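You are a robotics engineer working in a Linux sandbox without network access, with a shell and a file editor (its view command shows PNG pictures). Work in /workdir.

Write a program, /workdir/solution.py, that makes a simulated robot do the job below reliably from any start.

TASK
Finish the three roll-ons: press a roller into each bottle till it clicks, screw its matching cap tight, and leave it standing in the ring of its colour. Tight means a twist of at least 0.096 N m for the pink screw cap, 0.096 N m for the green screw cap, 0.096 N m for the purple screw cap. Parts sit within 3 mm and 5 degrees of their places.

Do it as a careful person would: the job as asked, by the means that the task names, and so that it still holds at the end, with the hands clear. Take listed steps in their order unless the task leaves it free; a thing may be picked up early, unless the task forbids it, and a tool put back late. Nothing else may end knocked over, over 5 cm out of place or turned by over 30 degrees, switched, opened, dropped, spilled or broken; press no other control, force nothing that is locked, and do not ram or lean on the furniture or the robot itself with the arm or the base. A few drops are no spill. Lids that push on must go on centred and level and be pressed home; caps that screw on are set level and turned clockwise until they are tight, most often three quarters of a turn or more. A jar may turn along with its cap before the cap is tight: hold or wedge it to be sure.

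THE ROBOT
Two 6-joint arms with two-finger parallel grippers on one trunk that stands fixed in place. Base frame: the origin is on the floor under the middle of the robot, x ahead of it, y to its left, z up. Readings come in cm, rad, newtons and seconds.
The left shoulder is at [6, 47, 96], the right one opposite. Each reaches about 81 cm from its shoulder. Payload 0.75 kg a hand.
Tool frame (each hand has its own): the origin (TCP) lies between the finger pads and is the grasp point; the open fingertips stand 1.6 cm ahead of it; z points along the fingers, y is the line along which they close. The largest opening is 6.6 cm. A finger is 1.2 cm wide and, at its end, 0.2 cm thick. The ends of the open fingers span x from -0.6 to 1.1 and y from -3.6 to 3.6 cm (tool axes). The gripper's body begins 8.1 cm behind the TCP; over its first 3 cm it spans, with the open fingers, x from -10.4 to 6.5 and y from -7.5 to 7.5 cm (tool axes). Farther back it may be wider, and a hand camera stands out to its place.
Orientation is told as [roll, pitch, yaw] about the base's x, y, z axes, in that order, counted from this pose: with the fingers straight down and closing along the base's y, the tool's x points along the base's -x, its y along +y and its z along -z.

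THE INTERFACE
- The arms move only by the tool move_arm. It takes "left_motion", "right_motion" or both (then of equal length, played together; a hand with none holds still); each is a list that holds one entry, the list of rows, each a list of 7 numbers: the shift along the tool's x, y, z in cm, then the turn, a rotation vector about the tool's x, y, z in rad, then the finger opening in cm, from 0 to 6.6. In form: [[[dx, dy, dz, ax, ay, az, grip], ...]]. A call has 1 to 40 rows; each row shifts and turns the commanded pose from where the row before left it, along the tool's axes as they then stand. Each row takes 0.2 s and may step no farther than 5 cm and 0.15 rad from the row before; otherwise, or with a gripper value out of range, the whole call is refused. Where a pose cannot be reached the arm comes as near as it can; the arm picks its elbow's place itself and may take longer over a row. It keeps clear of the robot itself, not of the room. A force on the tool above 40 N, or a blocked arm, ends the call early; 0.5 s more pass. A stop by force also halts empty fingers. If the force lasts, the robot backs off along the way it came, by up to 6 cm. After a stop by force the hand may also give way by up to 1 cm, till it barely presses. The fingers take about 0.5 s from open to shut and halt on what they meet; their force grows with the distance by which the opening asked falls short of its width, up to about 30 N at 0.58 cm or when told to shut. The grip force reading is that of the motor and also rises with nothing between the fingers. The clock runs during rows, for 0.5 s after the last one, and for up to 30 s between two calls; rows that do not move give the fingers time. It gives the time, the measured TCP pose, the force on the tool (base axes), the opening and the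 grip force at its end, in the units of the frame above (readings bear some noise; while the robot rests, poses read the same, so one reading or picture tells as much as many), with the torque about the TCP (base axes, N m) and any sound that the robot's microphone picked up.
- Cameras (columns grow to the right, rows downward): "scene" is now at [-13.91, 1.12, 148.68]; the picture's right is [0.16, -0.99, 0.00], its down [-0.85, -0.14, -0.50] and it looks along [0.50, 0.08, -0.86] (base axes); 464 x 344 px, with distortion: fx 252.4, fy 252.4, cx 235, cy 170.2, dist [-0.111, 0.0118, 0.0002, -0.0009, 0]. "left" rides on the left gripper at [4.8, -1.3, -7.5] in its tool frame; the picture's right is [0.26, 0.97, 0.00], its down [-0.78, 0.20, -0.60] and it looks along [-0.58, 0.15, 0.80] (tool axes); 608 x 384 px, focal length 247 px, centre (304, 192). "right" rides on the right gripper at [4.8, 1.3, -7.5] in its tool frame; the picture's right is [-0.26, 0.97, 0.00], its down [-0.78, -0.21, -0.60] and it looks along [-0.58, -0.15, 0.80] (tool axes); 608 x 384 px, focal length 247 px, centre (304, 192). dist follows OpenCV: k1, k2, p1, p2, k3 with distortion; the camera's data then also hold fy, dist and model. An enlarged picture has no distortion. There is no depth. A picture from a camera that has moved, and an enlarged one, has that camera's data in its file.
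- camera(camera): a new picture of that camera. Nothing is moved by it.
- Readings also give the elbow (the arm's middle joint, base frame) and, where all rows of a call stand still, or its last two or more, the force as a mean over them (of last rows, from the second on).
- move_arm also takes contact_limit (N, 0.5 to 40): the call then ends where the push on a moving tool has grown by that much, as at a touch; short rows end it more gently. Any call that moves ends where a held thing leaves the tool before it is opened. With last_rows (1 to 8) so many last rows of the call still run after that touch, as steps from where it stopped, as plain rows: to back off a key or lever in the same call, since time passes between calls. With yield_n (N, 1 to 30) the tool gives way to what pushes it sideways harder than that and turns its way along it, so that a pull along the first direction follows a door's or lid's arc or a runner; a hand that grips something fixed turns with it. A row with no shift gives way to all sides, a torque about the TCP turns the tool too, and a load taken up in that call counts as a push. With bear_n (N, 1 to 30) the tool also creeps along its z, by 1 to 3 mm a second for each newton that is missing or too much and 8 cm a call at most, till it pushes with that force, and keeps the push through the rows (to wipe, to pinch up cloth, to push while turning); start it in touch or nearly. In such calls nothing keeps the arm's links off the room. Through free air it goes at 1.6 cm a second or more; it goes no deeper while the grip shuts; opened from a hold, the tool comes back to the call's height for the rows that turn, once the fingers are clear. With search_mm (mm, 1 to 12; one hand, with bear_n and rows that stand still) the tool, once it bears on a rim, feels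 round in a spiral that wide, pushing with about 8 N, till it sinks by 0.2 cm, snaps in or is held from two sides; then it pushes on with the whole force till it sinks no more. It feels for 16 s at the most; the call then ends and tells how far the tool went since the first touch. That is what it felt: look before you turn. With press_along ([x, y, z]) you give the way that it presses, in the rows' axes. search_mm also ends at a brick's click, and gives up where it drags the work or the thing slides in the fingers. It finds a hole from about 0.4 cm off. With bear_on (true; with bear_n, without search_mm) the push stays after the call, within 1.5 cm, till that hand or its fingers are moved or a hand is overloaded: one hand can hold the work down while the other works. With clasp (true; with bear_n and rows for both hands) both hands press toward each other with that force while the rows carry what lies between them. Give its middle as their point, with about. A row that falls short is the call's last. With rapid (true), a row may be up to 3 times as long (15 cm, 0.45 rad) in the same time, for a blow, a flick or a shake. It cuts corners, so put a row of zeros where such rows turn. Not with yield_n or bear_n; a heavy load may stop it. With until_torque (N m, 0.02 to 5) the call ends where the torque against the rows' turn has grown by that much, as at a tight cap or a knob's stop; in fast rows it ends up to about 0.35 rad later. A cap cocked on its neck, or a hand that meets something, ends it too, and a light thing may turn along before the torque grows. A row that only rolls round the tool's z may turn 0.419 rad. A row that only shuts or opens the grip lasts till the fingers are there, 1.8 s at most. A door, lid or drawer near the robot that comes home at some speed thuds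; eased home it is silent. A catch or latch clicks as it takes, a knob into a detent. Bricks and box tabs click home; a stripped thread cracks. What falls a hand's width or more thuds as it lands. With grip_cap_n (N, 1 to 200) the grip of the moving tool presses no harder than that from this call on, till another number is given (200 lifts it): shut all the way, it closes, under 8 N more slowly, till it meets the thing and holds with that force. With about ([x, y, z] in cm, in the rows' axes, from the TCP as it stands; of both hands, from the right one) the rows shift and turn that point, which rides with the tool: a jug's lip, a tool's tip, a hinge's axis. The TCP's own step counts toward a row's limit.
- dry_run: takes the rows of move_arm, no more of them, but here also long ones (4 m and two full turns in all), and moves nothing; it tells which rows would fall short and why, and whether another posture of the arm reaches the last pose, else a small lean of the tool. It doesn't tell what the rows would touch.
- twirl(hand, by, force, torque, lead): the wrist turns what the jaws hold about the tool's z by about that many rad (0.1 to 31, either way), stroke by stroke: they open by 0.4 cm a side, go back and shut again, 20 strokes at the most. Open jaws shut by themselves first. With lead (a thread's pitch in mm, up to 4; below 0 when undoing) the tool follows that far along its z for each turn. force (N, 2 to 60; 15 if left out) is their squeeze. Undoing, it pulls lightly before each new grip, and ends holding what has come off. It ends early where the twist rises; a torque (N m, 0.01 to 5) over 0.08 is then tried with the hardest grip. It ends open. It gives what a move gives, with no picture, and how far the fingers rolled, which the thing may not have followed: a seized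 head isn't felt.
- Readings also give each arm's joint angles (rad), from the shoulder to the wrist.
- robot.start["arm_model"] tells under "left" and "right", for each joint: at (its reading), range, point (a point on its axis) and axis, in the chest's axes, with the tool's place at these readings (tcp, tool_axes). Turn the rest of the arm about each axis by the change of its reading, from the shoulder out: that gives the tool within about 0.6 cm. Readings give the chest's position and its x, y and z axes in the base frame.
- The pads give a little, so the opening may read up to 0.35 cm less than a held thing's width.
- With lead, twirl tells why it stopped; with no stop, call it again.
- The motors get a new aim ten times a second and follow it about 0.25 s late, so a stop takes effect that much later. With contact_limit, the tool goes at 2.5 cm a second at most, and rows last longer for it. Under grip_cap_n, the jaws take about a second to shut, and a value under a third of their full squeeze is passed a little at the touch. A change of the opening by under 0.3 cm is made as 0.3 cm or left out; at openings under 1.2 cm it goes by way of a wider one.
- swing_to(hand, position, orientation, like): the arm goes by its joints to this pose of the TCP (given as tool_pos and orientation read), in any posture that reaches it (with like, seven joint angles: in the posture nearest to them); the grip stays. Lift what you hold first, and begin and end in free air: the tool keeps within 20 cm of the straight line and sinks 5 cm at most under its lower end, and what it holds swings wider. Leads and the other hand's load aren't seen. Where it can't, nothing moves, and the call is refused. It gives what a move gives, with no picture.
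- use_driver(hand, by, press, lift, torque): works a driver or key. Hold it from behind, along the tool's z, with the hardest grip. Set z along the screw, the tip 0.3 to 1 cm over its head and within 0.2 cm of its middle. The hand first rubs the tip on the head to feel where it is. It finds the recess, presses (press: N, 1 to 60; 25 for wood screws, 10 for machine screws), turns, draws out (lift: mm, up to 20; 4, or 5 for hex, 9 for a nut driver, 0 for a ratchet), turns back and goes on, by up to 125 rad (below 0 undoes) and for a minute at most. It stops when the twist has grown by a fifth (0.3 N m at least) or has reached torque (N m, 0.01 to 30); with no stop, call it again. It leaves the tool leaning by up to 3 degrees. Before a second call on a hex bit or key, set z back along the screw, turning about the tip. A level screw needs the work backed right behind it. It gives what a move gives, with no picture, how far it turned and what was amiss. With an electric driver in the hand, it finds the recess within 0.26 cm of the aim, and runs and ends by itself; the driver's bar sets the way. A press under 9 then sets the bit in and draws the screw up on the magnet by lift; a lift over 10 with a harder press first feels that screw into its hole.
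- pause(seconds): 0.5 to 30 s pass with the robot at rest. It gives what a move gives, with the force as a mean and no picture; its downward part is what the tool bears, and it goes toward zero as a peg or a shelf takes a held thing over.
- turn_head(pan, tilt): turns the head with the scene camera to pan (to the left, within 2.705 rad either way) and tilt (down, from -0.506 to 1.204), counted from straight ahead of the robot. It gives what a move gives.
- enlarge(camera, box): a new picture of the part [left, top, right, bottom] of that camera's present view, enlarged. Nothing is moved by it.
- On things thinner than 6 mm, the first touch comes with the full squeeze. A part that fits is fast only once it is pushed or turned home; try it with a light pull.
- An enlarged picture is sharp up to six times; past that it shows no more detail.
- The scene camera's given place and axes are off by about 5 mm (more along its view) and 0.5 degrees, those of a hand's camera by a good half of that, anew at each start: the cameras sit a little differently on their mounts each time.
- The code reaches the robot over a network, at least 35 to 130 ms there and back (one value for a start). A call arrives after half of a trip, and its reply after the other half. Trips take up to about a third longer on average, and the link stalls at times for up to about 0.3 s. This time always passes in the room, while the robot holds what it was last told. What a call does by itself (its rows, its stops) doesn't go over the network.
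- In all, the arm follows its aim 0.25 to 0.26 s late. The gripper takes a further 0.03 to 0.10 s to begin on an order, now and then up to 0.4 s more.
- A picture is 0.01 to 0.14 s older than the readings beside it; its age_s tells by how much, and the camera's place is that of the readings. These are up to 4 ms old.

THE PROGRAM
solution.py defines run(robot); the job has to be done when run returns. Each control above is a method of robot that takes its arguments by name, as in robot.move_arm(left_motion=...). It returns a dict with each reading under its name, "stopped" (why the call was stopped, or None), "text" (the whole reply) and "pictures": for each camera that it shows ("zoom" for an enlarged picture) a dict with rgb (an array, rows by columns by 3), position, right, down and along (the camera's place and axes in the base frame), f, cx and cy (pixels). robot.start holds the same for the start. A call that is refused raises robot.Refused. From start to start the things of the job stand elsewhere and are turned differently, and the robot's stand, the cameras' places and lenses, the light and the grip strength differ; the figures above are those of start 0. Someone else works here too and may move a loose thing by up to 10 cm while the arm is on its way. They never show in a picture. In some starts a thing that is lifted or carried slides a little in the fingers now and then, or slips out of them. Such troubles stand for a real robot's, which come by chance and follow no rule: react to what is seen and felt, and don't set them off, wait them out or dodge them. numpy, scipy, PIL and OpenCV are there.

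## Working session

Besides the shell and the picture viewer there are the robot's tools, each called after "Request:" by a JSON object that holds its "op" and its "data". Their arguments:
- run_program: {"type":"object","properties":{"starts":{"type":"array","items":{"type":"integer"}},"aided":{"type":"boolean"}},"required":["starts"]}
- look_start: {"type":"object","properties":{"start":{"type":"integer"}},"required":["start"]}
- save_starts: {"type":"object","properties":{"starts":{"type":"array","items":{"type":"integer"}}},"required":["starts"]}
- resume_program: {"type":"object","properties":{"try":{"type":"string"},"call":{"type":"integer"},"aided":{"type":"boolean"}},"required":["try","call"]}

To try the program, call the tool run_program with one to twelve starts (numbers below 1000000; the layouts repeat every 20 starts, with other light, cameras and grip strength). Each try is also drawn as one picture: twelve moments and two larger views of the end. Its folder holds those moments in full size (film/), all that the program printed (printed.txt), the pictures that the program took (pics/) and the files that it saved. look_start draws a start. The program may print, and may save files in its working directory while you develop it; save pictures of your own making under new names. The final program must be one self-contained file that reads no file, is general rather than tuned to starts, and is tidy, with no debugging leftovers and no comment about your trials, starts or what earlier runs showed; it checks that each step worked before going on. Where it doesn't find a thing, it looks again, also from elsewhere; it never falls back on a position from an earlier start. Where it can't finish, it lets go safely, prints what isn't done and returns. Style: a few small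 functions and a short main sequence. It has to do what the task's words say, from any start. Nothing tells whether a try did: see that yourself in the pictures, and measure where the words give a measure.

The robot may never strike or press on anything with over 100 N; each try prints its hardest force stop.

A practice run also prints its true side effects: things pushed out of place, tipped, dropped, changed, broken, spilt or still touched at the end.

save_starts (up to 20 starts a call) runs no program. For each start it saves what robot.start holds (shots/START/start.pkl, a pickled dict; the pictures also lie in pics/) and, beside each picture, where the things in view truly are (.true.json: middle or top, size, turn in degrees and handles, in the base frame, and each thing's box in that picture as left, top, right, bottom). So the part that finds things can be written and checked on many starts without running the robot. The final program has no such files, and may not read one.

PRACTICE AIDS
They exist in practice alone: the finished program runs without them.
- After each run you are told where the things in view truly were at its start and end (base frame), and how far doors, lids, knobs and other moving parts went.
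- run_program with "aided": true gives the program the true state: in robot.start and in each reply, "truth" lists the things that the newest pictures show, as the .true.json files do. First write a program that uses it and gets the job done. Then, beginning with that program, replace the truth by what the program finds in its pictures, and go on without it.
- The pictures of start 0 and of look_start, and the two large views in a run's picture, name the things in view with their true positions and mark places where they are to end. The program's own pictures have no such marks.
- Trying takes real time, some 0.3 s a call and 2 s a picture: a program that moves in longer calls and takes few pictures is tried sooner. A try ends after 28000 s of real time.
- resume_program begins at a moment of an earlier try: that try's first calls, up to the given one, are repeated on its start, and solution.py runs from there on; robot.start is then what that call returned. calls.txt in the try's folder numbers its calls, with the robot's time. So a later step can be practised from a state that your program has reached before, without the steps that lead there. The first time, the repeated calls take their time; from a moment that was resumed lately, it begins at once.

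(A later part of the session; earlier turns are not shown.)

```bash
cd /workdir && wc -l dev/*.py && cat dev/job.py
```

```text
   36 dev/base0.py
   58 dev/bench.py
   26 dev/calib.py
   37 dev/dbg.py
   11 dev/e1.py
   25 dev/e10.py
   11 dev/e11.py
   22 dev/e2.py
   21 dev/e3.py
   27 dev/e4.py
   37 dev/e5.py
   14 dev/e6.py
   51 dev/e7.py
  107 dev/e8.py
   22 dev/e9.py
  212 dev/hand.py
   42 dev/head.py
   22 dev/jarm0.py
  334 dev/job.py
   19 dev/kin0.py
   90 dev/lib1.py
   10 dev/mont.py
   24 dev/shapes.py
  224 dev/vision.py
   95 dev/xdbg.py
 1577 total


PAD, TIP = np.array([0.25, 0, 0.7]), np.array([0.3, 0, 1.6])
WIND = 2.9


def see_load(hand, view):
    """Checks how the hand holds its load, which may have slid down in the fingers, and masks it out."""
    load = best = hand.load()
    for slide in [0, 0.3, 0.6, *np.arange(1.2, load.shape.height / 2, 0.7)]:
        found = view.locate(load.moved(np.eye(3), -slide * UP), 0.8, 0.8, 0.06)
        best = max(best, found, key=lambda thing: thing.match)
        if best.match > 0.65:
            break
    check(best.match > 0.5, f"{load} is not seen in the fingers")
    hand.hold(best)
    view.cover(view.outline(best)[0], 8)


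def see(hand, thing, within, rise, lean):
    """Finds a thing with the hand's camera; after a wide search it looks once more, closely."""
    view = hand.look([thing] + ([hand.load()] if hand.held else []), within)
    if hand.held:
        see_load(hand, view)
    found = view.locate(thing, within, rise, lean)
    if within > 2:
        return see(hand, Thing(thing.shape, thing.colour, found.at(2) - 2 * thing.axis, thing.axis), 1.0, rise, lean)
    check(found.match > 0.5, f"{thing} is not seen where it was")
    return found


def close_in(hand, thing, stops, doubt, point=None, square=False):
    """Brings the load's foot, or a point between the fingers, in line with a thing, with a look before each stop.

    A stop is a height on the thing's axis and a distance back from there along the fingers."""
    for height, back in stops:
        thing = see(hand, thing, *doubt)
        if hand.held:
            point, twist = hand.held.foot, between(hand.load().axis, thing.axis)
        elif square:
            twist = between(-hand.rot[:, 2], thing.axis)
        else:
            twist = between(hand.rot[:, 1], unit(np.cross(thing.axis, np.cross(hand.rot[:, 1], thing.axis))))
        rot = turn(twist) @ hand.rot
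        way = thing.at(height) - rot @ (point + [0, 0, back]) - hand.pos
        drift = turn(between(thing.axis, UP)) @ way - way
        hand.reach(hand.pos + way + drift, rot, 0.06 + back / 20, 0.2 + back / 10)
        thing, doubt = thing.moved(np.eye(3), drift), (1.2, 0.4, 0.035)
    return thing


def stand_by(hand, point, tilt, opening, roll=0.0):
    """Goes to where the open hand points at a place from a safe distance."""
    rot = hand.facing(point, tilt, roll)
    pos = point - 11 * rot[:, 2]
    hand.swing(np.r_[pos[:2], max(pos[2], hand.pivots[1, 2] - 2)], rot)
    if hand.lens is None:
        hand.calibrate()
    hand.jaws(opening)
    hand.glide(pos, rot, 2)


def grip(hand, thing, height):
    hand.jaws(0)
    width = 2 * np.interp(height, thing.shape.z, thing.shape.r)
    check(abs(hand.opening + 0.12 - width) < 0.25, f"the fingers missed {thing}")


def take(hand, thing, height, tilt, opening, roll=0.0, pad=PAD):
    """Grips a thing that stands on the board."""
    stand_by(hand, thing.at(height), tilt, opening, roll)
    thing = close_in(hand, thing, [(height, back) for back in (5.5, 2.5, 0)], (4, 1.5, 0.1), pad, square=tilt == 0)
    grip(hand, thing, height)
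    hand.hold(thing)
    hand.source, hand.stance = thing, hand.heading(thing.foot).T @ hand.rot


def carry(hand, bench, place, height, back=0.0):
    """Takes the load to a height over a place, or back from there along the fingers, no higher than it has to go."""
    def pose(foot):
        rot = hand.heading(foot) @ hand.stance
        return foot - rot @ hand.held.foot, rot

    floor = hand.source.foot[2]
    end = np.r_[place[:2], floor + height] - back * pose(place)[1][:, 2]
    if hand.parked():
        hand.swing(*pose(np.r_[end[:2], floor + 16]))
    else:
        start = hand.load().foot
        side = np.cross(UP, unit(end - start))
        routes = [[start, (start + end) / 2 + side * offset, end] for offset in (0, 4, -4, 8, -8)]
        needs = [max(bench.clearance(hand.source, *leg) for leg in zip(route, route[1:])) for route in routes]
        for point in routes[np.argmin(needs)]:
            hand.glide(*pose(np.r_[point[:2], max(floor + min(needs) + 1.2, end[2])]), 1.5)
    hand.reach(*pose(end), 0.3, 0.4, 1.5)


def lower(hand, depth):
    """Lowers the hand by so much, or till it rests on something."""
    end, rot = hand.pos - UP * depth, hand.rot
    for _ in range(int(depth / 0.45) + 4):
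        height = hand.pos[2]
        hand.glide(end + UP * max(height - end[2] - 0.45, 0), rot, 0.3)
        if hand.pos[2] < end[2] + 0.15 or hand.push > (6 if height - hand.pos[2] < 0.25 else 10):
            break


def insert(hand, bench, target, seat, stops, back):
    """Takes the load to a target and lowers it to its seat; where it catches on a rim, lifts it and aims anew."""
    def above():
        return (hand.load().foot - target.at(seat))[2]

    raised, source = target.foot[2] - bench.level, hand.source
    carry(hand, bench, target.foot, raised + stops[0], back)
    plumb = hand.heading(target.foot) @ hand.heading(source.foot).T @ source.axis
    target = Thing(target.shape, target.colour, np.r_[target.foot[:2], source.foot[2] + raised], plumb)
    target = close_in(hand, target, [(stops[0], back / 2)] + [(height, 0) for height in stops], (4, 0.6, 0.05))
    for _ in range(5):
        lower(hand, above() + 0.6)
        if above() > 0.3:
            hand.relax()
            target = see(hand, target, 1.0, 0.3, 0.035)
        if above() < 0.3:
            return
        hand.glide(hand.pos + 0.5 * UP, hand.rot)
        target = close_in(hand, target, [(stops[-1], 0)] * 2, (1.2, 0.4, 0.035))
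    raise Trouble(f"{hand.held} does not go into place")


def release(hand, opening):
    hand.held = None
    hand.relax()
    hand.jaws(opening)
    hand.glide(hand.pos - 6 * hand.rot[:, 2], hand.rot, 1.5)


def set_down(hand):
    """Stands the load on the board right below it."""
    height = hand.load().foot[2] - hand.source.foot[2]
    if height > 2:
        hand.glide(hand.pos - UP * (height - 1.5), hand.rot)
    lower(hand, min(height, 2) + 2)
    release(hand, hand.opening + 2)


def shift(hand, bench, thing, height, spot):
    """Moves a thing to another place on the board."""
    if not hand.held:
        take(hand, thing, height, hand.best_tilt([thing.at(height), spot + UP * height], 0.2), 5.2)
    carry(hand, bench, spot + hand.source.foot - thing.foot, 1.2)
    set_down(hand)


def free_spot(bench, thing, ranges):
    """A free place near a thing, within a range of distances from each of the given hands' shoulders."""
    spots = thing.foot + np.mgrid[-25:26, -25:26, 0:1].reshape(3, -1).T
    cost = 0.05 * np.linalg.norm(spots - thing.foot, axis=1)
    for hand, (least, most) in ranges.items():
        far = np.linalg.norm((spots - hand.pivots[0])[:, :2], axis=1)
        cost += abs(far - np.clip(far, least, most))
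    for other in bench.others(thing):
        tall = bench.top(other) > 5
        lane = spots + 16 * tall * unit(hand.pivots[0] - spots)
        cost += 2 * np.maximum(other.shape.radius + 3.5 + 2 * tall - gap(other.foot, spots, lane), 0)
    edge = bench.edge[:, :2].astype(np.float32)
    cost += [5 * max(4 - cv2.pointPolygonTest(edge, (x, y), True), 0) for x, y, _ in spots]
    return spots[cost.argmin()] if cost[len(spots) // 2] > cost.min() + 1.5 else None


def push_home(hand):
    """Presses straight down, harder step by step, till the roller clicks."""
    pos, rot = hand.pos, hand.rot
    hand.relax()
    for force in range(5, 31, 3):
        if not hand.clicked and hand.pos[2] > pos[2] - 0.45:
            hand.press(np.r_[pos[:2], hand.pos[2]], rot, -force * UP)
    release(hand, 4.5)
    return LOADED if hand.clicked else PLUGGED


def fit_roller(left, right, bench, bottle):
    """Puts a roller into a bottle's neck and presses it."""
    if not left.held:
        check(bench.rollers, "no roller is seen")
        bottles = [other.foot for other in bench.bottles.values() if other]
        roller = max(bench.rollers, key=lambda roller: np.linalg.norm(roller.foot - bottles, axis=1).min())
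        take(left, roller, 1.1, left.best_tilt([roller.at(3), bottle.at(10)], 0.2), 3.8, pad=TIP)
        left.held.shape, left.source.foot = ROLLER, left.source.at(-0.2)
    left.clicked = False
    insert(left, bench, bottle, ROLLER_REST, [9.0, 8.1, 8.0], 1.5)
    return push_home(left)


def press_roller(left, right, bench, bottle):
    """Presses a roller that has not clicked yet with the fingertips."""
    top = PLUGGED.height
    stand_by(left, bottle.at(top), left.best_tilt([bottle.at(top + 2)], 0.05), 0.6)
    close_in(left, bottle, [(top + 0.4, back) for back in (4, 1, 0)], (4, 1.5, 0.1), TIP)
    lower(left, 1.2)
    check(push_home(left) is LOADED, "the roller does not click")
    return LOADED


def set_cap(left, right, bench, bottle):
    """Sets the cap level on its bottle."""
    if not right.held:
        cap = bench.caps[bottle.colour]
        check(cap, f"the {bottle.colour} cap is not seen")
        points = cap.at(3), bottle.at(10)
        tilt = right.best_tilt(points, 0.4)
        if right.ease([(point, right.facing(point, tilt)) for point in points]) < 0.25:
            spot = free_spot(bench, cap, {right: (60, 68)})
            if spot is not None:
                shift(right, bench, cap, 2.2, spot)
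                return LOADED
        take(right, cap, 2.2, tilt, 5.5)
    insert(right, bench, bottle, CAP_REST, [10.3, 9.6, 8.3, 8.1], 2.5)
    release(right, 5)
    return LOOSE


def wind_back(hand):
    """Takes a new grip on the cap, with the wrist turned back."""
    pos, rot, load = hand.pos, hand.rot, hand.load()
    hand.jaws(4.2)
    way = WIND - hand.joints[5]
    for share in (0.5, 1):
        hand.glide(pos, rot @ turn([0, 0, -share * way]))
    hand.reach(pos, rot @ turn([0, 0, -way]), 0.1)
    grip(hand, load, 8.5)
    hand.hold(load)


def tighten(left, right):
    """Turns the cap in small steps; tells whether the twist between the hands rose before the wrist ran out."""
    left.jaws(0, 22)
    twists, width = [], left.opening
    while left.joints[5] > 0.2 - WIND:
        left.steer(left.told - [0, 0, 0, 0, 0, 0.2])
        twists.append(left.twist - right.twist)
        if sum(twists[-3:]) - 3 * min(np.median(twists), 0.18) > 0.45 or left.opening < width - 0.15:
            return True
    return False


def screw_cap(left, right, bench, bottle):
    """Starts the cap on the board, then lifts the bottle into the other hand and turns till the twist rises."""
    take(left, bottle, CAP_REST + 2.2, 0, 5, -WIND, PAD * UP)
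    pos, rot = left.pos, left.rot
    for roll, force in [(0, 6), (0, 10)] + [(roll, 11) for roll in np.linspace(0, 2 * WIND, 9)[1:]]:
        left.press(np.r_[pos[:2], left.pos[2]], rot @ turn([0, 0, roll]), -force * UP)
    left.relax()
    wind_back(left)
    lifted = Thing(TRUNK, bottle.colour, bottle.at(8))
    stand_by(right, lifted.at(2.2), 1.5, 6)
    left.reach(left.pos + 8 * UP, left.rot, 0.3, 0.5)
    grip(right, close_in(right, lifted, [(2.2, back) for back in (6, 3, 0)], (4, 1.5, 0.1), PAD), 2.2)
    for _ in range(3):
        tight = tighten(left, right)
        if tight:
            break
        wind_back(left)
    left.steer(left.told + [0, 0, 0, 0, 0, 0.02])
    grip(left, left.load(), 8.5)
    release(right, 6)
    right.glide(right.pos - 5 * right.rot[:, 2], right.rot, 2)
    set_down(left)
    check(tight, "the cap does not get tight")
    return TIGHT


def put_in_ring(left, right, bench, bottle):
    """Stands a finished bottle in the ring of its colour."""
    ring = bench.rings[bottle.colour]
    check(ring, f"the {bottle.colour} ring is not seen")
    if not right.held:
        take(right, bottle, 4.2, 0.66, 5.5)
    insert(right, bench, ring, -WELL_DEPTH, [1.2, 0.5, 0.4], 6)
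    release(right, 3.8)
    return None


def survey(robot, hands, states):
    for hand in hands:
        hand.park()
    x, y, width, height = cv2.boundingRect(board_outline(robot.camera(camera="scene")["pictures"]["scene"]["rgb"]))
    return Bench(robot.enlarge(camera="scene", box=[x - 10, y - 10, x + width + 10, y + height + 10])["pictures"]["zoom"], states)


def advance(left, right, bench, colour, state):
    """Does the next step for one roll-on and returns its new state."""
    held = left.held or right.held
    bottle = bench.bottles[colour] or (held and held.shape.name == "bottle" and (left.source if left.held else right.source))
    check(bottle, f"the {colour} bottle is not seen")
    if state in (LOADED, LOOSE) and not right.held:
        spot = free_spot(bench, bottle, {left: (40, 52), right: (63.5, 66.5)})
        if spot is not None:
            shift(left, bench, bottle, 5.0, spot)
            return state
    step = {OPEN: fit_roller, PLUGGED: press_roller, LOADED: set_cap, LOOSE: screw_cap, TIGHT: put_in_ring}[state]
    return step(left, right, bench, bottle)


def make_safe(left, right):
    """After trouble: lets go of all but a load that is in hand for good, and stands a lifted bottle down."""
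    for hand in (right, left):
        if hand.opening < 1:
            hand.held = None
        if not hand.held and not hand.parked():
            release(hand, 5.5)
            hand.glide(hand.pos - 5 * hand.rot[:, 2], hand.rot, 2)
    if left.held and left.held.shape.name == "bottle":
        set_down(left)


def run(robot):
    hands = left, right = Hand(robot, "left"), Hand(robot, "right")
    left.mate, right.mate = right, left
    states = dict.fromkeys(HUES, OPEN)
    robot.turn_head(pan=-0.1, tilt=0.85)
    bench = survey(robot, hands, states)
    for colour in sorted(HUES, key=lambda c: sum(np.linalg.norm(t[c].foot - right.pivots[0]) for t in (bench.bottles, bench.caps))):
        troubles = 0
        while states[colour] and troubles < 4:
            try:
                states[colour] = advance(left, right, bench, colour, states[colour])
            except (Trouble, robot.Refused) as trouble:
                troubles += 1
                print("Trouble:", trouble)
                make_safe(left, right)
            bench = survey(robot, hands, states)
        if states[colour]:
            print("not done:", colour)
            return
```

```bash
cd /workdir && cat dev/head.py dev/hand.py
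```

```text
import cv2
import numpy as np
from scipy.ndimage import gaussian_filter1d, map_coordinates
from scipy.spatial.transform import Rotation

UP = np.array([0.0, 0.0, 1.0])
DOWN = np.diag([-1.0, 1.0, -1.0])
HUES = {"purple": 58, "green": -132, "pink": 7}
WOOD = np.array([0.09, -0.19])


class Trouble(Exception):
    """A step did not go as it should."""


def check(condition, complaint):
    if not condition:
        raise Trouble(complaint)


def unit(v):
    return v / np.maximum(np.linalg.norm(v, axis=-1, keepdims=True), 1e-9)


def turn(vector):
    return Rotation.from_rotvec(vector).as_matrix()


def turn_of(matrix):
    return Rotation.from_matrix(matrix).as_rotvec()


def between(a, b):
    """The shortest rotation vector that takes direction a to direction b."""
    return unit(np.cross(a, b)) * np.arctan2(np.linalg.norm(np.cross(a, b)), a @ b)


def gap(points, a, b):
    """How far points lie from the line between a and b, as seen from above."""
    points, way = (points - a)[..., :2], (b - a)[..., :2]
    share = np.clip((points * way).sum(-1) / ((way * way).sum(-1) + 1e-9), 0, 1)
    return np.linalg.norm(points - share[..., None] * way, axis=-1)


FINGER = np.array([[1.24, 1.22, -0.5], [0.81, 0.31, 1.6], [0.81, 0, 1.6], [-0.14, 0, 1.6], [-1.26, 0.31, -1.5],
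                   [-2.3, 0.6, -4.5], [2.0, 3.0, -4.5], [2.0, 0.3, -4.5]])
STIFFNESS = np.array([45, 300, 330, 20, 50, 20])
SHOULDER_END = 1.22


class Hand:
    """One arm with its camera: where it is read to be, and the joint angles that it was last told."""

    def __init__(self, robot, side):
        self.robot, self.side = robot, side
        model, chest = robot.start["arm_model"][side], np.array(robot.start["chest position"])
        self.zero, self.pivots, self.hinges = (np.delete(model[k], 2, 0) for k in ("at", "point", "axis"))
        self.pivots, self.hinges = self.pivots + chest, unit(self.hinges)
        self.home = np.array(model["tcp"]) + chest, Rotation.from_matrix(np.transpose(model["tool_axes"])).as_matrix()
        self.rest = self.pivots[1] + [22, 0, 7]
        self.slack = np.array([[-3, -40, -8, -3, -8, -4], [3, -4, 4, 3, 0, 4]]) / 1000
        self.lens = self.cast = self.mount = self.bias = self.mate = None
        self.held = self.source = self.stance = self.clicked = None
        self.read(robot.start)
        self.told, self.grip = self.joints, 6.6

    def read(self, reply):
        self.reply, self.opening = reply, reply[self.side + "_opening"]
        self.push, self.twist = reply[self.side + "_force"][2], reply[self.side + "_wrist_torque"][2]
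        self.clicked = self.clicked or "snap" in reply["text"]
        self.pos = np.array(reply[self.side + "_tool_pos"])
        self.rot = Rotation.from_euler("xyz", reply[self.side + "_orientation"]).as_matrix() @ DOWN
        self.joints = self.inverse(self.pos, self.rot, np.delete(reply[self.side + "_joint angles"], 2))
        if "commanded pose is now" in reply["text"] or self.side + " hand out of reach" in reply["text"]:
            self.told = self.joints + self.slack.mean(0)

    def note(self, reply):
        self.read(reply)
        self.mate.read(reply)
        check(not reply.get("stopped"), reply.get("stopped"))

    def forward(self, joints):
        """The tool's place and axes at these joint angles, and how they change with each."""
        rot, shift, hinges, pivots = np.eye(3), np.zeros(3), [], []
        for hinge, pivot, angle in zip(self.hinges, self.pivots, joints - self.zero):
            hinges.append(rot @ hinge)
            pivots.append(rot @ pivot + shift)
            rot = rot @ turn(hinge * angle)
            shift = pivots[-1] - rot @ pivot
        pos = rot @ self.home[0] + shift
        return pos, rot @ self.home[1], np.c_[np.cross(hinges, pos - pivots), hinges].T

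    def inverse(self, pos, rot, joints):
        weights = np.array([1, 1, 1, 20, 20, 20])
        for _ in range(30):
            now, axes, rates = self.forward(joints)
            miss, rates = weights * np.r_[pos - now, turn_of(rot @ axes.T)], weights[:, None] * rates
            if abs(miss).max() < 1e-3:
                break
            step = np.linalg.solve(rates.T @ rates + 0.01 * np.eye(6), rates.T @ miss)
            joints = joints + step * min(1, 0.3 / abs(step).max())
        return joints

    def heading(self, point):
        """Axes whose x points from the shoulder toward a place."""
        way = point - self.pivots[0]
        return turn(UP * np.arctan2(way[1], way[0]))

    def facing(self, point, tilt, roll=0.0):
        """Tool axes that point away from the shoulder, tilted from straight down."""
        return self.heading(point) @ turn([0, -tilt, 0]) @ DOWN @ turn([0, 0, roll])

    def posture(self, pos, rot):
        tilt = np.arccos(np.clip(-rot[2, 2], -1, 1))
        roll = turn_of(self.facing(pos, tilt).T @ rot)[2]
        return self.inverse(pos, rot, np.array([turn_of(self.heading(pos))[2], 0.6, 1.3, 0, 1.2 - tilt, roll]))

    def ease(self, poses):
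        """How far the arm stays from the shoulder's end and from a straight elbow or wrist, at the worst of these poses."""
        joints = np.array([self.posture(*pose) for pose in poses])
        return min(0.5, *(2 * (SHOULDER_END - joints[:, 1])), *(joints[:, 2] - 0.25), *joints[:, 4])

    def best_tilt(self, points, least):
        """The tilt that is easiest at all of these points."""
        return max(np.arange(least, 1.0, 0.03), key=lambda tilt: self.ease([(p, self.facing(p, tilt)) for p in points]))

    def hold(self, thing):
        self.held = thing.moved(self.rot.T, -self.pos @ self.rot)

    def load(self):
        return self.held.moved(self.rot, self.pos)

    def swing(self, pos, rot):
        before, self.told = self.joints, self.posture(pos, rot)
        pos, rot, _ = self.forward(self.told)
        self.note(self.robot.swing_to(hand=self.side, position=pos.tolist(), like=np.insert(self.told, 2, 0).tolist(),
                                      orientation=Rotation.from_matrix(rot @ DOWN).as_euler("xyz").tolist()))
        self.learn((self.joints - before) * (abs(self.joints - before) > 0.03), before)

    def steer(self, *goals, pace=1.0, **options):
        """Tells the joints these angles one after the other; pace is in cm a row."""
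        rows = []
        for goal in goals:
            (pos, rot, _), (end, axes, _) = self.forward(self.told), self.forward(goal)
            twist = turn_of(rot.T @ axes)
            count = int(max(np.linalg.norm(end - pos) / pace, np.linalg.norm(twist) / 0.12)) + 1
            rows += [[*((end - pos) @ rot @ turn(twist * i / count) / count), *(twist / count), self.grip] for i in range(count)]
            self.told = goal
        self.play(rows + [[0] * 6 + [self.grip]], **options)

    def play(self, rows, **options):
        for first in range(0, len(rows), 40):
            self.note(self.robot.move_arm(**{self.side + "_motion": [np.array(rows[first:first + 40]).tolist()]}, **options))

    def glide(self, pos, rot, pace=1.0, **options):
        """Moves the tool to a pose as read, first taking up the slack of each joint that has to turn."""
        before, rates, self.bias = self.joints, self.forward(self.joints)[2], None
        way = self.inverse(pos, rot, before) - before
        if np.linalg.norm(pos - self.pos) < 0.4 and np.linalg.norm(turn_of(rot @ self.rot.T)) < 0.015:
            way = np.r_[np.linalg.solve(rates[:3, :3], pos - self.pos), 0, 0, 0]
        lead, asked = self.told - before, abs(way) > [0.0005, 0.001, 0.001, 0.003, 0.003, 0.004]
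        taut = np.where(way > 0, np.maximum(lead, self.slack[1]), np.minimum(lead, self.slack[0]))
        taut = before + np.where(asked, taut, lead)
        self.steer(taut, taut + way, pace=pace, **options)
        self.learn(way * asked, before)

    def learn(self, way, before):
        """Notes by how much each joint lags when it turns that way."""
        lead = self.told - self.joints
        for joint in np.flatnonzero((way != 0) & (abs(lead - self.slack.mean(0)) < 0.04) & (self.push < 5)):
            side = int(way[joint] > 0)
            moved = (self.joints - before)[joint] * np.sign(way[joint]) > 0.002
            self.slack[side, joint] += (0.6 if moved else 1.0) * (lead[joint] - self.slack[side, joint])

    def reach(self, pos, rot, near=0.06, height=0.15, pace=1.0):
        """Glides to a pose until the tool is that near across and in height; a miss in height alone is let be."""
        for attempt in range(8):
            miss = pos - self.pos
            if attempt and np.hypot(*miss[:2]) < near and abs(miss[2]) < height and np.linalg.norm(turn_of(rot @ self.rot.T)) < 0.02:
                return True
            self.glide(pos - UP * miss[2] * (attempt and abs(miss[2]) < height / 2), rot, pace)
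        return False

    def press(self, pos, rot, force, pace=0.3, **options):
        """Holds a pose while pushing with a force; the aim is bent by as much as the soft joints give."""
        hold = self.inverse(pos, rot, self.joints)
        rates = self.forward(hold)[2]
        if self.bias is None:
            self.bias = np.r_[self.told[0] - self.joints[0], self.slack[1, 1], self.slack.mean(0)[2:]]
        self.steer(hold + self.bias + force @ rates[:3] / 100 / STIFFNESS, pace=pace, **options)
        miss, twist = pos - self.pos, turn_of(rot @ self.rot.T)
        miss, twist = (v - unit(force) * (v @ unit(force)) for v in (miss, twist))
        self.bias = self.bias + np.clip(0.7 * np.linalg.solve(rates, np.r_[miss, twist]), -0.01, 0.01)

    def relax(self):
        """Lets the joints rest where they are, so that the hand pushes on nothing."""
        self.steer(self.joints + self.slack.mean(0))

    def parked(self):
        return np.linalg.norm(self.pos - self.rest) < 3

    def park(self):
        """Rises, and goes aside where it hides nothing from the head."""
        if self.pos[2] < self.rest[2] - 10:
            self.glide(np.r_[self.pos[:2], self.rest[2] - 9], self.rot, 2.5)
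        if not self.parked():
            self.swing(self.rest, self.facing(self.rest, 0))

    def jaws(self, opening, force=200):
        self.grip = opening
        self.play([[0.0] * 6 + [opening]] * 3, grip_cap_n=force)

    def fingers(self):
        """The corners of both fingers in the tool's axes."""
        return [(FINGER + [0, self.opening / 2, 0]) * [1, side, 1] for side in (1, -1)]

    def calibrate(self):
        """Takes the camera's tint from the board, and its true place from the outline of the fingers."""
        self.note(self.robot.pause(seconds=1))
        picture = self.robot.camera(camera=self.side)["pictures"][self.side]
        self.lens = {**picture, **{k: picture[k] @ self.rot for k in ("right", "down", "along")}}
        self.lens["position"] = (picture["position"] - self.pos) @ self.rot
        self.cast, self.mount = colour_cast(picture["rgb"]), np.zeros(3)
        view = View(self.lens, self.cast)
        points, normals = [], []
        for corners, side in zip(self.fingers(), (-1, 1)):
            for i, count in ((0, 14), (2, 6), (3, 14)):
                points += list(corners[i] + np.outer(np.linspace(0.15, 0.9, count), corners[i + 1] - corners[i]))
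                normals += [unit(view.project(corners[i + 1]) - view.project(corners[i]))[::-1] * [side, -side]] * count
        grid, light = np.mgrid[-1:1:11j, -1:1:11j, -1:1:11j].reshape(3, -1).T, view.rgb.max(2)
        for span, band in ((0.9, 5), (0.27, 2.5), (0.08, 1.2), (0.03, 1.0)):
            shifts = self.mount + grid * span
            pixels = view.project(points - shifts[:, None])
            step = sum(np.sign(b) * view.sample(light, pixels + b * np.array(normals)) for b in band * np.array([-1, -0.5, 0.5, 1]))
            self.mount = shifts[step.sum(1).argmax()]

    def look(self, things, margin):
        """An enlarged picture of these things, with the fingers masked out."""
        wide = View(self.lens, 0, self.mount)
        ends = np.array([(t.at(h) - self.pos) @ self.rot for t in things for h in (0, t.shape.height)])
        room = (max(t.shape.radius for t in things) + margin) * wide.f / np.maximum(wide.depth(ends), 5)[:, None]
        size = np.array(wide.free.shape[::-1])
        low, high = (np.clip(edge, 0, size) for edge in ((wide.project(ends) - room).min(0), (wide.project(ends) + room).max(0)))
        half = size / 2 * max(*((high - low) / size), 1 / 5)
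        middle = np.clip((low + high) / 2, half, size - half)
        picture = self.robot.enlarge(camera=self.side, box=np.rint(np.r_[middle - half, middle + half]).astype(int).tolist())
        view = View(picture["pictures"]["zoom"], self.cast)
        self.rot = Rotation.from_matrix(view.axes.T @ wide.axes).as_matrix()
        self.pos = view.eye - self.rot @ self.lens["position"]
        self.joints = self.inverse(self.pos, self.rot, self.joints)
        view.eye = view.eye + self.rot @ self.mount
        for corners in self.fingers():
            view.cover(self.pos + corners @ self.rot.T, 5 + view.f / 100)
        return view
```

```bash
cd /workdir && cat dev/vision.py dev/shapes.py dev/bench.py
```

```text
class Shape:
    """A round body: its profile (radius, height, painted) from foot to top, and circles that show on it."""

    def __init__(self, name, profile, marks=(), dish=0.0):
        self.r, self.z, self.paint = np.array(profile, float).T
        self.z = self.z + 1e-5 * np.arange(len(self.z))
        self.name, self.marks, self.dish = name, marks, dish
        self.height, self.radius, self.flat = self.z[-1], self.r.max(), self.z[-1] < 0.1

    def hit(self, points, directions):
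        """Which rays, given in the body's own axes, pass through it, and the paint that they meet."""
        p = points[:, None] + directions[:, None] * np.geomspace(0.05, 16, 90)[:, None]
        reach = np.interp(p[..., 2], self.z, self.r - 0.015, left=-1, right=-1)
        inside = (np.hypot(p[..., 0], p[..., 1]) < reach) & (p[..., 2] < self.height - self.dish)
        heights = p[np.arange(len(p)), inside.argmax(1), 2]
        return inside.any(1), inside.any(1) * self.paint[np.searchsorted(self.z, heights) - 1]

    def edges(self, eye, spacing):
        """Rows of (point, tangent, outward, painted outline) as seen from eye = (x, 0, z)."""
        normals = unit(np.c_[np.diff(self.z), -np.diff(self.r)])
        rows = []

        def add(r, z, phi, along, normal, paint):
            r, z, phi = np.broadcast_arrays(r, z, phi)
            c, s, one = np.cos(phi), np.sin(phi), np.ones(len(phi))
            tangent = np.c_[-s, c, 0 * s] if along is None else np.c_[along[0] * c, along[0] * s, along[1] * one]
            rows.append(np.c_[r * c, r * s, z, tangent, normal[0] * c, normal[0] * s, normal[1] * one, paint * one])

        def circle(r):
            return np.linspace(-np.pi, np.pi, max(12, int(2 * np.pi * r / spacing)), endpoint=False)

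        for i, (nr, nz) in enumerate(normals):
            r, z, length = self.r[i], self.z[i], np.hypot(self.r[i + 1] - self.r[i], self.z[i + 1] - self.z[i])
            cosine = (r - nz / nr * (eye[2] - z)) / eye[0]
            if abs(cosine) < 1 and length > spacing / 2:
                t = np.arange(spacing / 2, length, spacing)
                for side in (1, -1):
                    add(r - nz * t, z + nr * t, side * np.arccos(cosine), (-nz, nr), (nr, nz), self.paint[i])
            if i and r > 0:
                phi = circle(r)
                facing = [n[0] * (eye[0] * np.cos(phi) - r) + n[1] * (eye[2] - z) > 0 for n in normals[i - 1:i + 1]]
                add(r, z, phi[facing[0] != facing[1]], None, normals[i - 1] + normals[i], self.paint[i - 1:i + 1].max())
        for r, z, *away in self.marks:
            add(r, z, circle(r), None, away or (1, 0), 2 if away else np.nan)
        rows = np.vstack(rows)
        rows = rows[~self.hit(rows[:, :3], unit(eye - rows[:, :3]))[0]]
        rows[:, 9] -= self.hit(rows[:, :3], unit(rows[:, :3] - eye))[1]
        rows[rows[:, 9] < 0, 6:] *= -1
        return rows


class Thing:
    """A shape of some colour with its foot at a place and its axis in a direction."""

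    def __init__(self, shape, colour, foot, axis=UP):
        self.shape, self.colour, self.foot, self.axis = shape, colour, np.array(foot, float), unit(np.array(axis, float))
        self.match = 0.0

    def __str__(self):
        return f"the {self.colour} {self.shape.name}"

    def at(self, height):
        return self.foot + height * self.axis

    def moved(self, rotation, shift):
        return Thing(self.shape, self.colour, rotation @ self.foot + shift, rotation @ self.axis)

    def axes(self, eye):
        y = unit(np.cross(self.axis, eye - self.foot + [1e-6, 2e-6, 0]))
        return np.array([np.cross(y, self.axis), y, self.axis])


def chroma(rgb):
    light = np.log(cv2.GaussianBlur(rgb, (0, 0), 0.8) + 8)
    return light[..., [0, 2]] - light[..., [1]]


def colour_cast(rgb):
    """The tint of a camera, from the yellowest large surface in its picture: the wooden board."""
    tints = chroma(rgb.astype(np.float32))[rgb.max(2) > 70]
    yellow = tints @ unit(WOOD)
    counts, levels = np.histogram(yellow, 100, (-0.2, 0.8))
    share = gaussian_filter1d(counts / len(yellow), 2)
    peaks = [i for i in range(1, 99) if share[i - 1] <= share[i] > max(share[i + 1], 0.003)]
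    return np.median(tints[abs(yellow - levels[peaks[-1]]) < 0.05], 0) - WOOD


class View:
    """A picture without distortion, and its camera."""

    def __init__(self, picture, cast, shift=0.0):
        self.rgb = picture["rgb"].astype(np.float32)
        self.axes = Rotation.from_matrix([picture[k] for k in ("right", "down", "along")]).as_matrix()
        self.eye = np.array(picture["position"]) + shift
        self.f, self.centre = picture["f"], np.array([picture["cx"], picture["cy"]]) - 0.5
        self.tint = chroma(self.rgb) - cast
        self.free = np.ones(self.rgb.shape[:2], np.uint8)

    def project(self, points):
        p = (points - self.eye) @ self.axes.T
        return p[..., :2] / np.maximum(p[..., 2:], 0.5) * self.f + self.centre

    def ray(self, pixel):
        return np.append((pixel - self.centre) / self.f, 1) @ self.axes

    def depth(self, point):
        return (point - self.eye) @ self.axes[2]

    def paint(self, colour):
        """How much each pixel looks like that colour, from 0 to 1."""
        a, b = self.tint[..., 0], self.tint[..., 1]
        if colour == "white":
            return np.clip((0.32 - np.hypot(a, b)) / 0.2, -1, 1)
        c, s = np.cos(np.radians(HUES[colour])), np.sin(np.radians(HUES[colour]))
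        return np.clip((a * c + b * s - 1.3 * abs(b * c - a * s) - 0.06) / 0.12, 0, 1)

    def cover(self, points, rim):
        """Masks out what lies within these points, and a rim of so many pixels."""
        hull = cv2.convexHull(np.rint(self.project(points)).astype(np.int32))
        cv2.fillConvexPoly(self.free, hull, 0)
        cv2.polylines(self.free, [hull], True, 0, int(rim))

    def sample(self, image, pixels):
        return map_coordinates(image, np.moveaxis(pixels, -1, 0)[::-1], order=1, mode="constant")

    def outline(self, thing, spacing=4.0):
        """A thing's visible edges: points, their pixels, the outward direction there, and which border its paint."""
        axes = thing.axes(self.eye)
        size = max(self.depth(thing.at(thing.shape.height / 2)), 3) / self.f
        rows = thing.shape.edges(axes @ (self.eye - thing.foot), np.clip(spacing * size, 0.03, 0.3))
        points = rows[:, :3] @ axes + thing.foot
        pixels = self.project(points)
        tangent, outward = (self.project(points + 0.01 * rows[:, k:k + 3] @ axes) - pixels for k in (3, 6))
        normals = unit(tangent)[:, ::-1] * [1, -1]
        normals *= np.where((normals * outward).sum(1) < 0, -1, 1)[:, None]
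        return points, pixels, normals, rows[:, 9] > 0

    def scores(self, thing):
        """How well a thing's outline fits its colour for each shift in the picture, and the pixel that is not shifted."""
        _, pixels, normals, painted = self.outline(thing, 2)
        pixels, normals = pixels[painted], normals[painted]
        size = thing.shape.radius * self.f / self.depth(thing.at(thing.shape.height / 2))
        shrink = min(1.0, 14 / size)
        band = 0.2 if thing.shape.flat else 0.3
        middle = self.project(thing.at(thing.shape.height / 2))
        reach = int(abs(pixels - middle).max() * shrink) + 7
        mask = np.zeros((2 * reach + 1, 2 * reach + 1), np.float32)
        for offset in (-band, -band / 2, band / 2, band):
            spots = np.rint((pixels - middle + normals * offset * size / (1 + thing.shape.flat)) * shrink).astype(int) + reach
            np.add.at(mask, (spots[:, 1], spots[:, 0]), -np.sign(offset) / (2 * len(pixels)))
        paint = cv2.resize(self.paint(thing.colour) * self.free, None, fx=shrink, fy=shrink, interpolation=cv2.INTER_AREA)
        score = cv2.filter2D(paint, -1, mask, borderType=cv2.BORDER_CONSTANT)
        return cv2.resize(score, self.free.shape[::-1], interpolation=cv2.INTER_CUBIC), middle

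    def search(self, thing, within):
        """The ray along which a thing's colour shows best, within so many cm of its place."""
        middle = thing.at(thing.shape.height / 2)
        depth, (rows, columns), peaks = self.depth(middle), np.indices(self.free.shape), []
        for deeper in np.array([-1, 0, 1]) * min(0.5 * within / depth, 0.12):
            score, (u, v) = self.scores(thing.moved(np.eye(3), (middle - self.eye) * deeper))
            peaks.append(cv2.minMaxLoc(score - 0.15 * (np.hypot(columns - u, rows - v) * depth / self.f / within) ** 4)[1::2])
        return self.ray(np.array(max(peaks)[1]))

    def nearest_edges(self, pixels, normals, reach, paint, painted, rough):
        """How far out along each normal the best edge lies, how strong it is, and whether it is in plain view."""
        steps = np.arange(-np.ceil(reach) - 5, np.ceil(reach) + 6)
        sideways = normals[:, None, None, ::-1] * [1, -1] * np.array([-1.5, 0, 1.5])[:, None]
        spots = pixels[:, None, None] + normals[:, None, None] * steps[:, None, None] + sideways

        def slope(layer, blur):
            return gaussian_filter1d(self.sample(layer, spots).mean(2), blur, order=1)

        border = np.maximum(-slope(paint, 1.6), 0) / 0.06
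        strength = border if rough else np.linalg.norm([slope(self.rgb[..., k], 1.0) for k in range(3)], axis=0) / 3
        crest = (strength >= np.roll(strength, 1, 1)) & (strength >= np.roll(strength, -1, 1)) & (abs(steps) <= reach + 0.5)
        merit = crest * np.sqrt(strength) * np.exp(-0.5 * (steps / reach) ** 2)
        merit[painted] *= np.clip(border[painted], 0.1, 1)
        n, k = np.arange(len(pixels)), np.clip(merit.argmax(1), 1, len(steps) - 2)
        before, peak, after = (strength[n, k + d] for d in (-1, 0, 1))
        found = steps[k] + np.clip(0.5 * (before - after) / np.minimum(before - 2 * peak + after, -1e-6), -0.5, 0.5)
        clear = self.sample(self.free, pixels + normals * found[:, None]) * self.sample(self.free, pixels) > 0
        return found, np.clip(peak - 0.3, 0, 1) * (merit[n, k] > 0) * clear, clear

    def refine(self, thing, expected, doubt, rough=True):
        """Fits place and axis to the edges; doubt tells how far x, y, z and the two leans may be from the expected."""
        height = thing.shape.height / 2
        size = thing.shape.radius * self.f / self.depth(thing.at(height))
        paint = self.paint(thing.colour)
        for stage, reach in enumerate([0.25, 0.18, 0.12, 0.08] * rough + [0.08, 0.06, 0.04, 0.03, 0.03], -4 * rough):
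            reach = max(size * reach, 1.5)
            points, pixels, normals, painted = self.outline(thing)
            if stage < 0:
                points, pixels, normals, painted = points[painted], pixels[painted], normals[painted], painted[painted]
            found, weight, clear = self.nearest_edges(pixels, normals, reach, paint, painted, stage < 0)
            middle, across = thing.at(height), thing.axes(self.eye)[:2]
            ways = [*np.eye(3), *(np.cross(a, points - middle) for a in across)]
            slope = np.array([((self.project(points + 1e-3 * w) - pixels) * normals).sum(1) / 1e-3 for w in ways]).T
            hold = np.array(doubt) ** -2.0 * (0.05 * size ** 2 if stage < 0 else 4)
            back = np.r_[expected.at(height) - middle, across @ between(thing.axis, expected.axis)]
            step = np.zeros(5)
            for spread in np.geomspace(reach, max(reach / 4, 0.6), 6):
                w = weight / (1 + ((found - slope @ step) / spread) ** 2) ** 2
                step = np.linalg.solve(slope.T * w @ slope + np.diag(hold), slope.T * w @ found + hold * back)
            axis = turn(step[3:] @ across) @ thing.axis
            thing = Thing(thing.shape, thing.colour, middle + step[:3] - height * axis, axis)
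        close = abs(found - slope @ step) < max(1.0, 0.015 * size)
        thing.match = (close * (weight > 0.2)).sum() / max(clear.sum(), 0.35 * len(clear), 1)
        return thing

    def locate(self, thing, within, rise, lean):
        """Finds a thing that may be off by within across, by rise in height and by lean (rad), from several starts."""
        ray, middle = self.search(thing, within), thing.at(thing.shape.height / 2)
        doubt = np.array([within, within, rise, lean, lean])
        spread = np.linalg.norm(ray / doubt[:3]) ** -1
        depth = ray / doubt[:3] ** 2 @ (middle - self.eye) * spread ** 2
        starts = [thing.moved(np.eye(3), self.eye + ray * (depth + k * spread) - middle) for k in (0, -0.8, 0.8)]
        across, top = thing.axes(self.eye)[:2], starts[0].at(0.8 * thing.shape.height)
        for angle in np.arange(6 * (lean > 0.04)) * np.pi / 3:
            leaning = turn(0.9 * lean * np.array([np.sin(angle), np.cos(angle)]) @ across)
            starts.append(starts[0].moved(leaning, top - leaning @ top))
        best = max((self.refine(start, thing, doubt) for start in starts), key=lambda t: t.match)
        return self.refine(best, thing, doubt, rough=False)


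BOARD_LENGTH, STAND_TOP, WELL_DEPTH = 64.0, 2.6, 1.5
ROLLER_REST, ROLLER_SEAT, CAP_REST, CAP_SEAT = 7.13, 6.98, 7.0, 6.55
BALL = [(0.78 * np.cos(a), 1.76 + 0.78 * np.sin(a), 1) for a in (0.6, 0.8, 1.0, 1.2, 1.4)] + [(0, 2.54, 1)]
HOUSING = [(1.05, 0.7, 1), (1.05, 0.9, 1), (0.975, 0.94, 1), (0.975, 1.71, 1), (0.83, 2.035, 1), (0.72, 2.035, 1)] + BALL
COLLARS = [(1.05, 0.9), (0.975, 0.94), (0.83, 2.035)]
BODY = [(0, 0, 1), (1.505, 0, 1), (1.6, 0.1, 1), (1.6, 2.17, 0), (1.6, 5.39, 1), (1.6, 5.95, 1), (1.487, 6.256, 1), (1.04, 6.41, 1)]
LABEL = [(1.61, 2.17, 0, 1), (1.61, 5.39, 0, -1)]
LID = [(1.41, 0, 1), (1.45, 0.045, 1), (1.45, 3.29, 1), (1.297, 3.447, 1), (0, 3.447, 1)]

ROLLER = Shape("roller", [(0, 0, 1), (0.63, 0, 1), (0.74, 0.15, 1), (0.74, 0.7, 1)] + HOUSING, COLLARS)
CUPPED = Shape("roller", [(0, -0.2, -1), (1.3, -0.2, -1), (1.3, 0.636, -1), (1.244, 0.7, -1)] + HOUSING,
               COLLARS + [(1.3, 0.636), (1.05, 0.7, 0, -1)])
CAP = Shape("cap", [(0, 0, 1)] + LID, [(1.45, 3.29)])
RING = Shape("ring", [(0, 0, 1), (2.45, 0, 1), (2.45, 0.01, 1), (0, 0.01, 1)], [(1.858, 0.02, -1, 0)])
STAND = Shape("stand", [(0, 0, 1), (3.5, 0, 1), (3.5, STAND_TOP, 1), (0, STAND_TOP, 1)])
TRUNK = Shape("bottle", BODY + [(0, 6.41, 1)], LABEL)
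OPEN = Shape("bottle", BODY + [(1.04, 7.5, 1), (1.055, 7.64, 1), (1.0, 7.68, 1), (0, 7.68, 1)],
             LABEL + [(0.748, 7.615), (1.055, 7.64)], dish=0.14)
PLUGGED, LOADED = (Shape("bottle", BODY + [(r, z + seat, 0) for r, z, _ in HOUSING],
                         LABEL + [(1.05, 7.68, 0, 1), (0.83, seat + 2.035)]) for seat in (ROLLER_REST, ROLLER_SEAT))
LOOSE, TIGHT = (Shape("bottle", BODY + [(1.04, seat, 1)] + [(r, z + seat, 1) for r, z, _ in LID], LABEL + [(1.45, seat + 3.29)])
                for seat in (CAP_REST, CAP_SEAT))


def board_outline(rgb):
    """The pixels round the largest patch of wood."""
    wood = np.linalg.norm(chroma(rgb.astype(np.float32)) - colour_cast(rgb) - WOOD, axis=2) < 0.09
    wood = cv2.morphologyEx((wood & (rgb.max(2) > 60)).astype(np.uint8), cv2.MORPH_OPEN, np.ones((3, 3)))
    patches = cv2.findContours(wood, cv2.RETR_EXTERNAL, cv2.CHAIN_APPROX_SIMPLE)[0]
    return cv2.convexHull(max(patches, key=cv2.contourArea))


class Bench:
    """The board and what stands on it, as the head's camera shows them."""

    def __init__(self, picture, states):
        self.view, self.things = View(picture, colour_cast(picture["rgb"])), []
        self.outline = board_outline(picture["rgb"])
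        rays = np.array([self.view.ray(pixel) for pixel in self.outline[:, 0]])
        self.level = self.view.eye[2] - BOARD_LENGTH / max(cv2.minAreaRect((rays[:, :2] / rays[:, 2:]).astype(np.float32))[1])
        self.edge = np.array([self.ground(pixel, 0) for pixel in self.outline[:, 0]])
        self.bottles = {colour: self.find(states[colour] or TIGHT, colour, 0.15) for colour in HUES}
        self.caps = {colour: self.find(CAP, colour, 0.4) for colour in HUES}
        self.rings = {colour: self.find(RING, colour, 0.06, STAND_TOP) for colour in HUES}
        for ring in filter(None, self.rings.values()):
            self.view.cover(self.view.outline(Thing(STAND, ring.colour, ring.at(-STAND_TOP)))[0], 3)
        self.rollers = list(filter(None, [self.find(CUPPED, "white", 0.15, 0.2) for _ in HUES]))

    def ground(self, pixel, height):
        ray = self.view.ray(pixel)
        return self.view.eye + ray * (self.level + height - self.view.eye[2]) / ray[2]

    def find(self, shape, colour, least, raised=0.0):
        """The likeliest thing of a kind on the board, if any; it is masked out for the searches that follow."""
        view, middle = self.view, shape.height / 2
        score = view.scores(Thing(shape, colour, self.edge.mean(0) + UP * raised))[0]
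        score *= cv2.dilate(cv2.fillConvexPoly(np.zeros_like(score), self.outline, 1), np.ones((15, 15))) * view.free
        best = None
        for _ in range(3):
            _, peak, _, pixel = cv2.minMaxLoc(score)
            cv2.circle(score, pixel, 14, 0, -1)
            thing = Thing(shape, colour, self.ground(np.array(pixel), raised + middle) - UP * middle)
            thing = view.refine(thing, thing, [0.5, 0.5, 0.3, 0.01, 0.01])
            if peak * thing.match > least:
                best, least = thing, peak * thing.match
        if best:
            best.merit = least
            view.cover(view.outline(best)[0], 5)
            self.things.append(best)
        return best

    def others(self, thing):
        return [other for other in self.things if np.hypot(*(other.foot - thing.foot)[:2]) > 2.2]

    def top(self, thing):
        return thing.at(thing.shape.height)[2] - self.level

    def clearance(self, load, a, b):
        """How high over the board a thing has to go to pass all others between two places."""
        return max([0] + [self.top(other) for other in self.others(load) if gap(other.foot, a, b) < other.shape.radius + 3])
```

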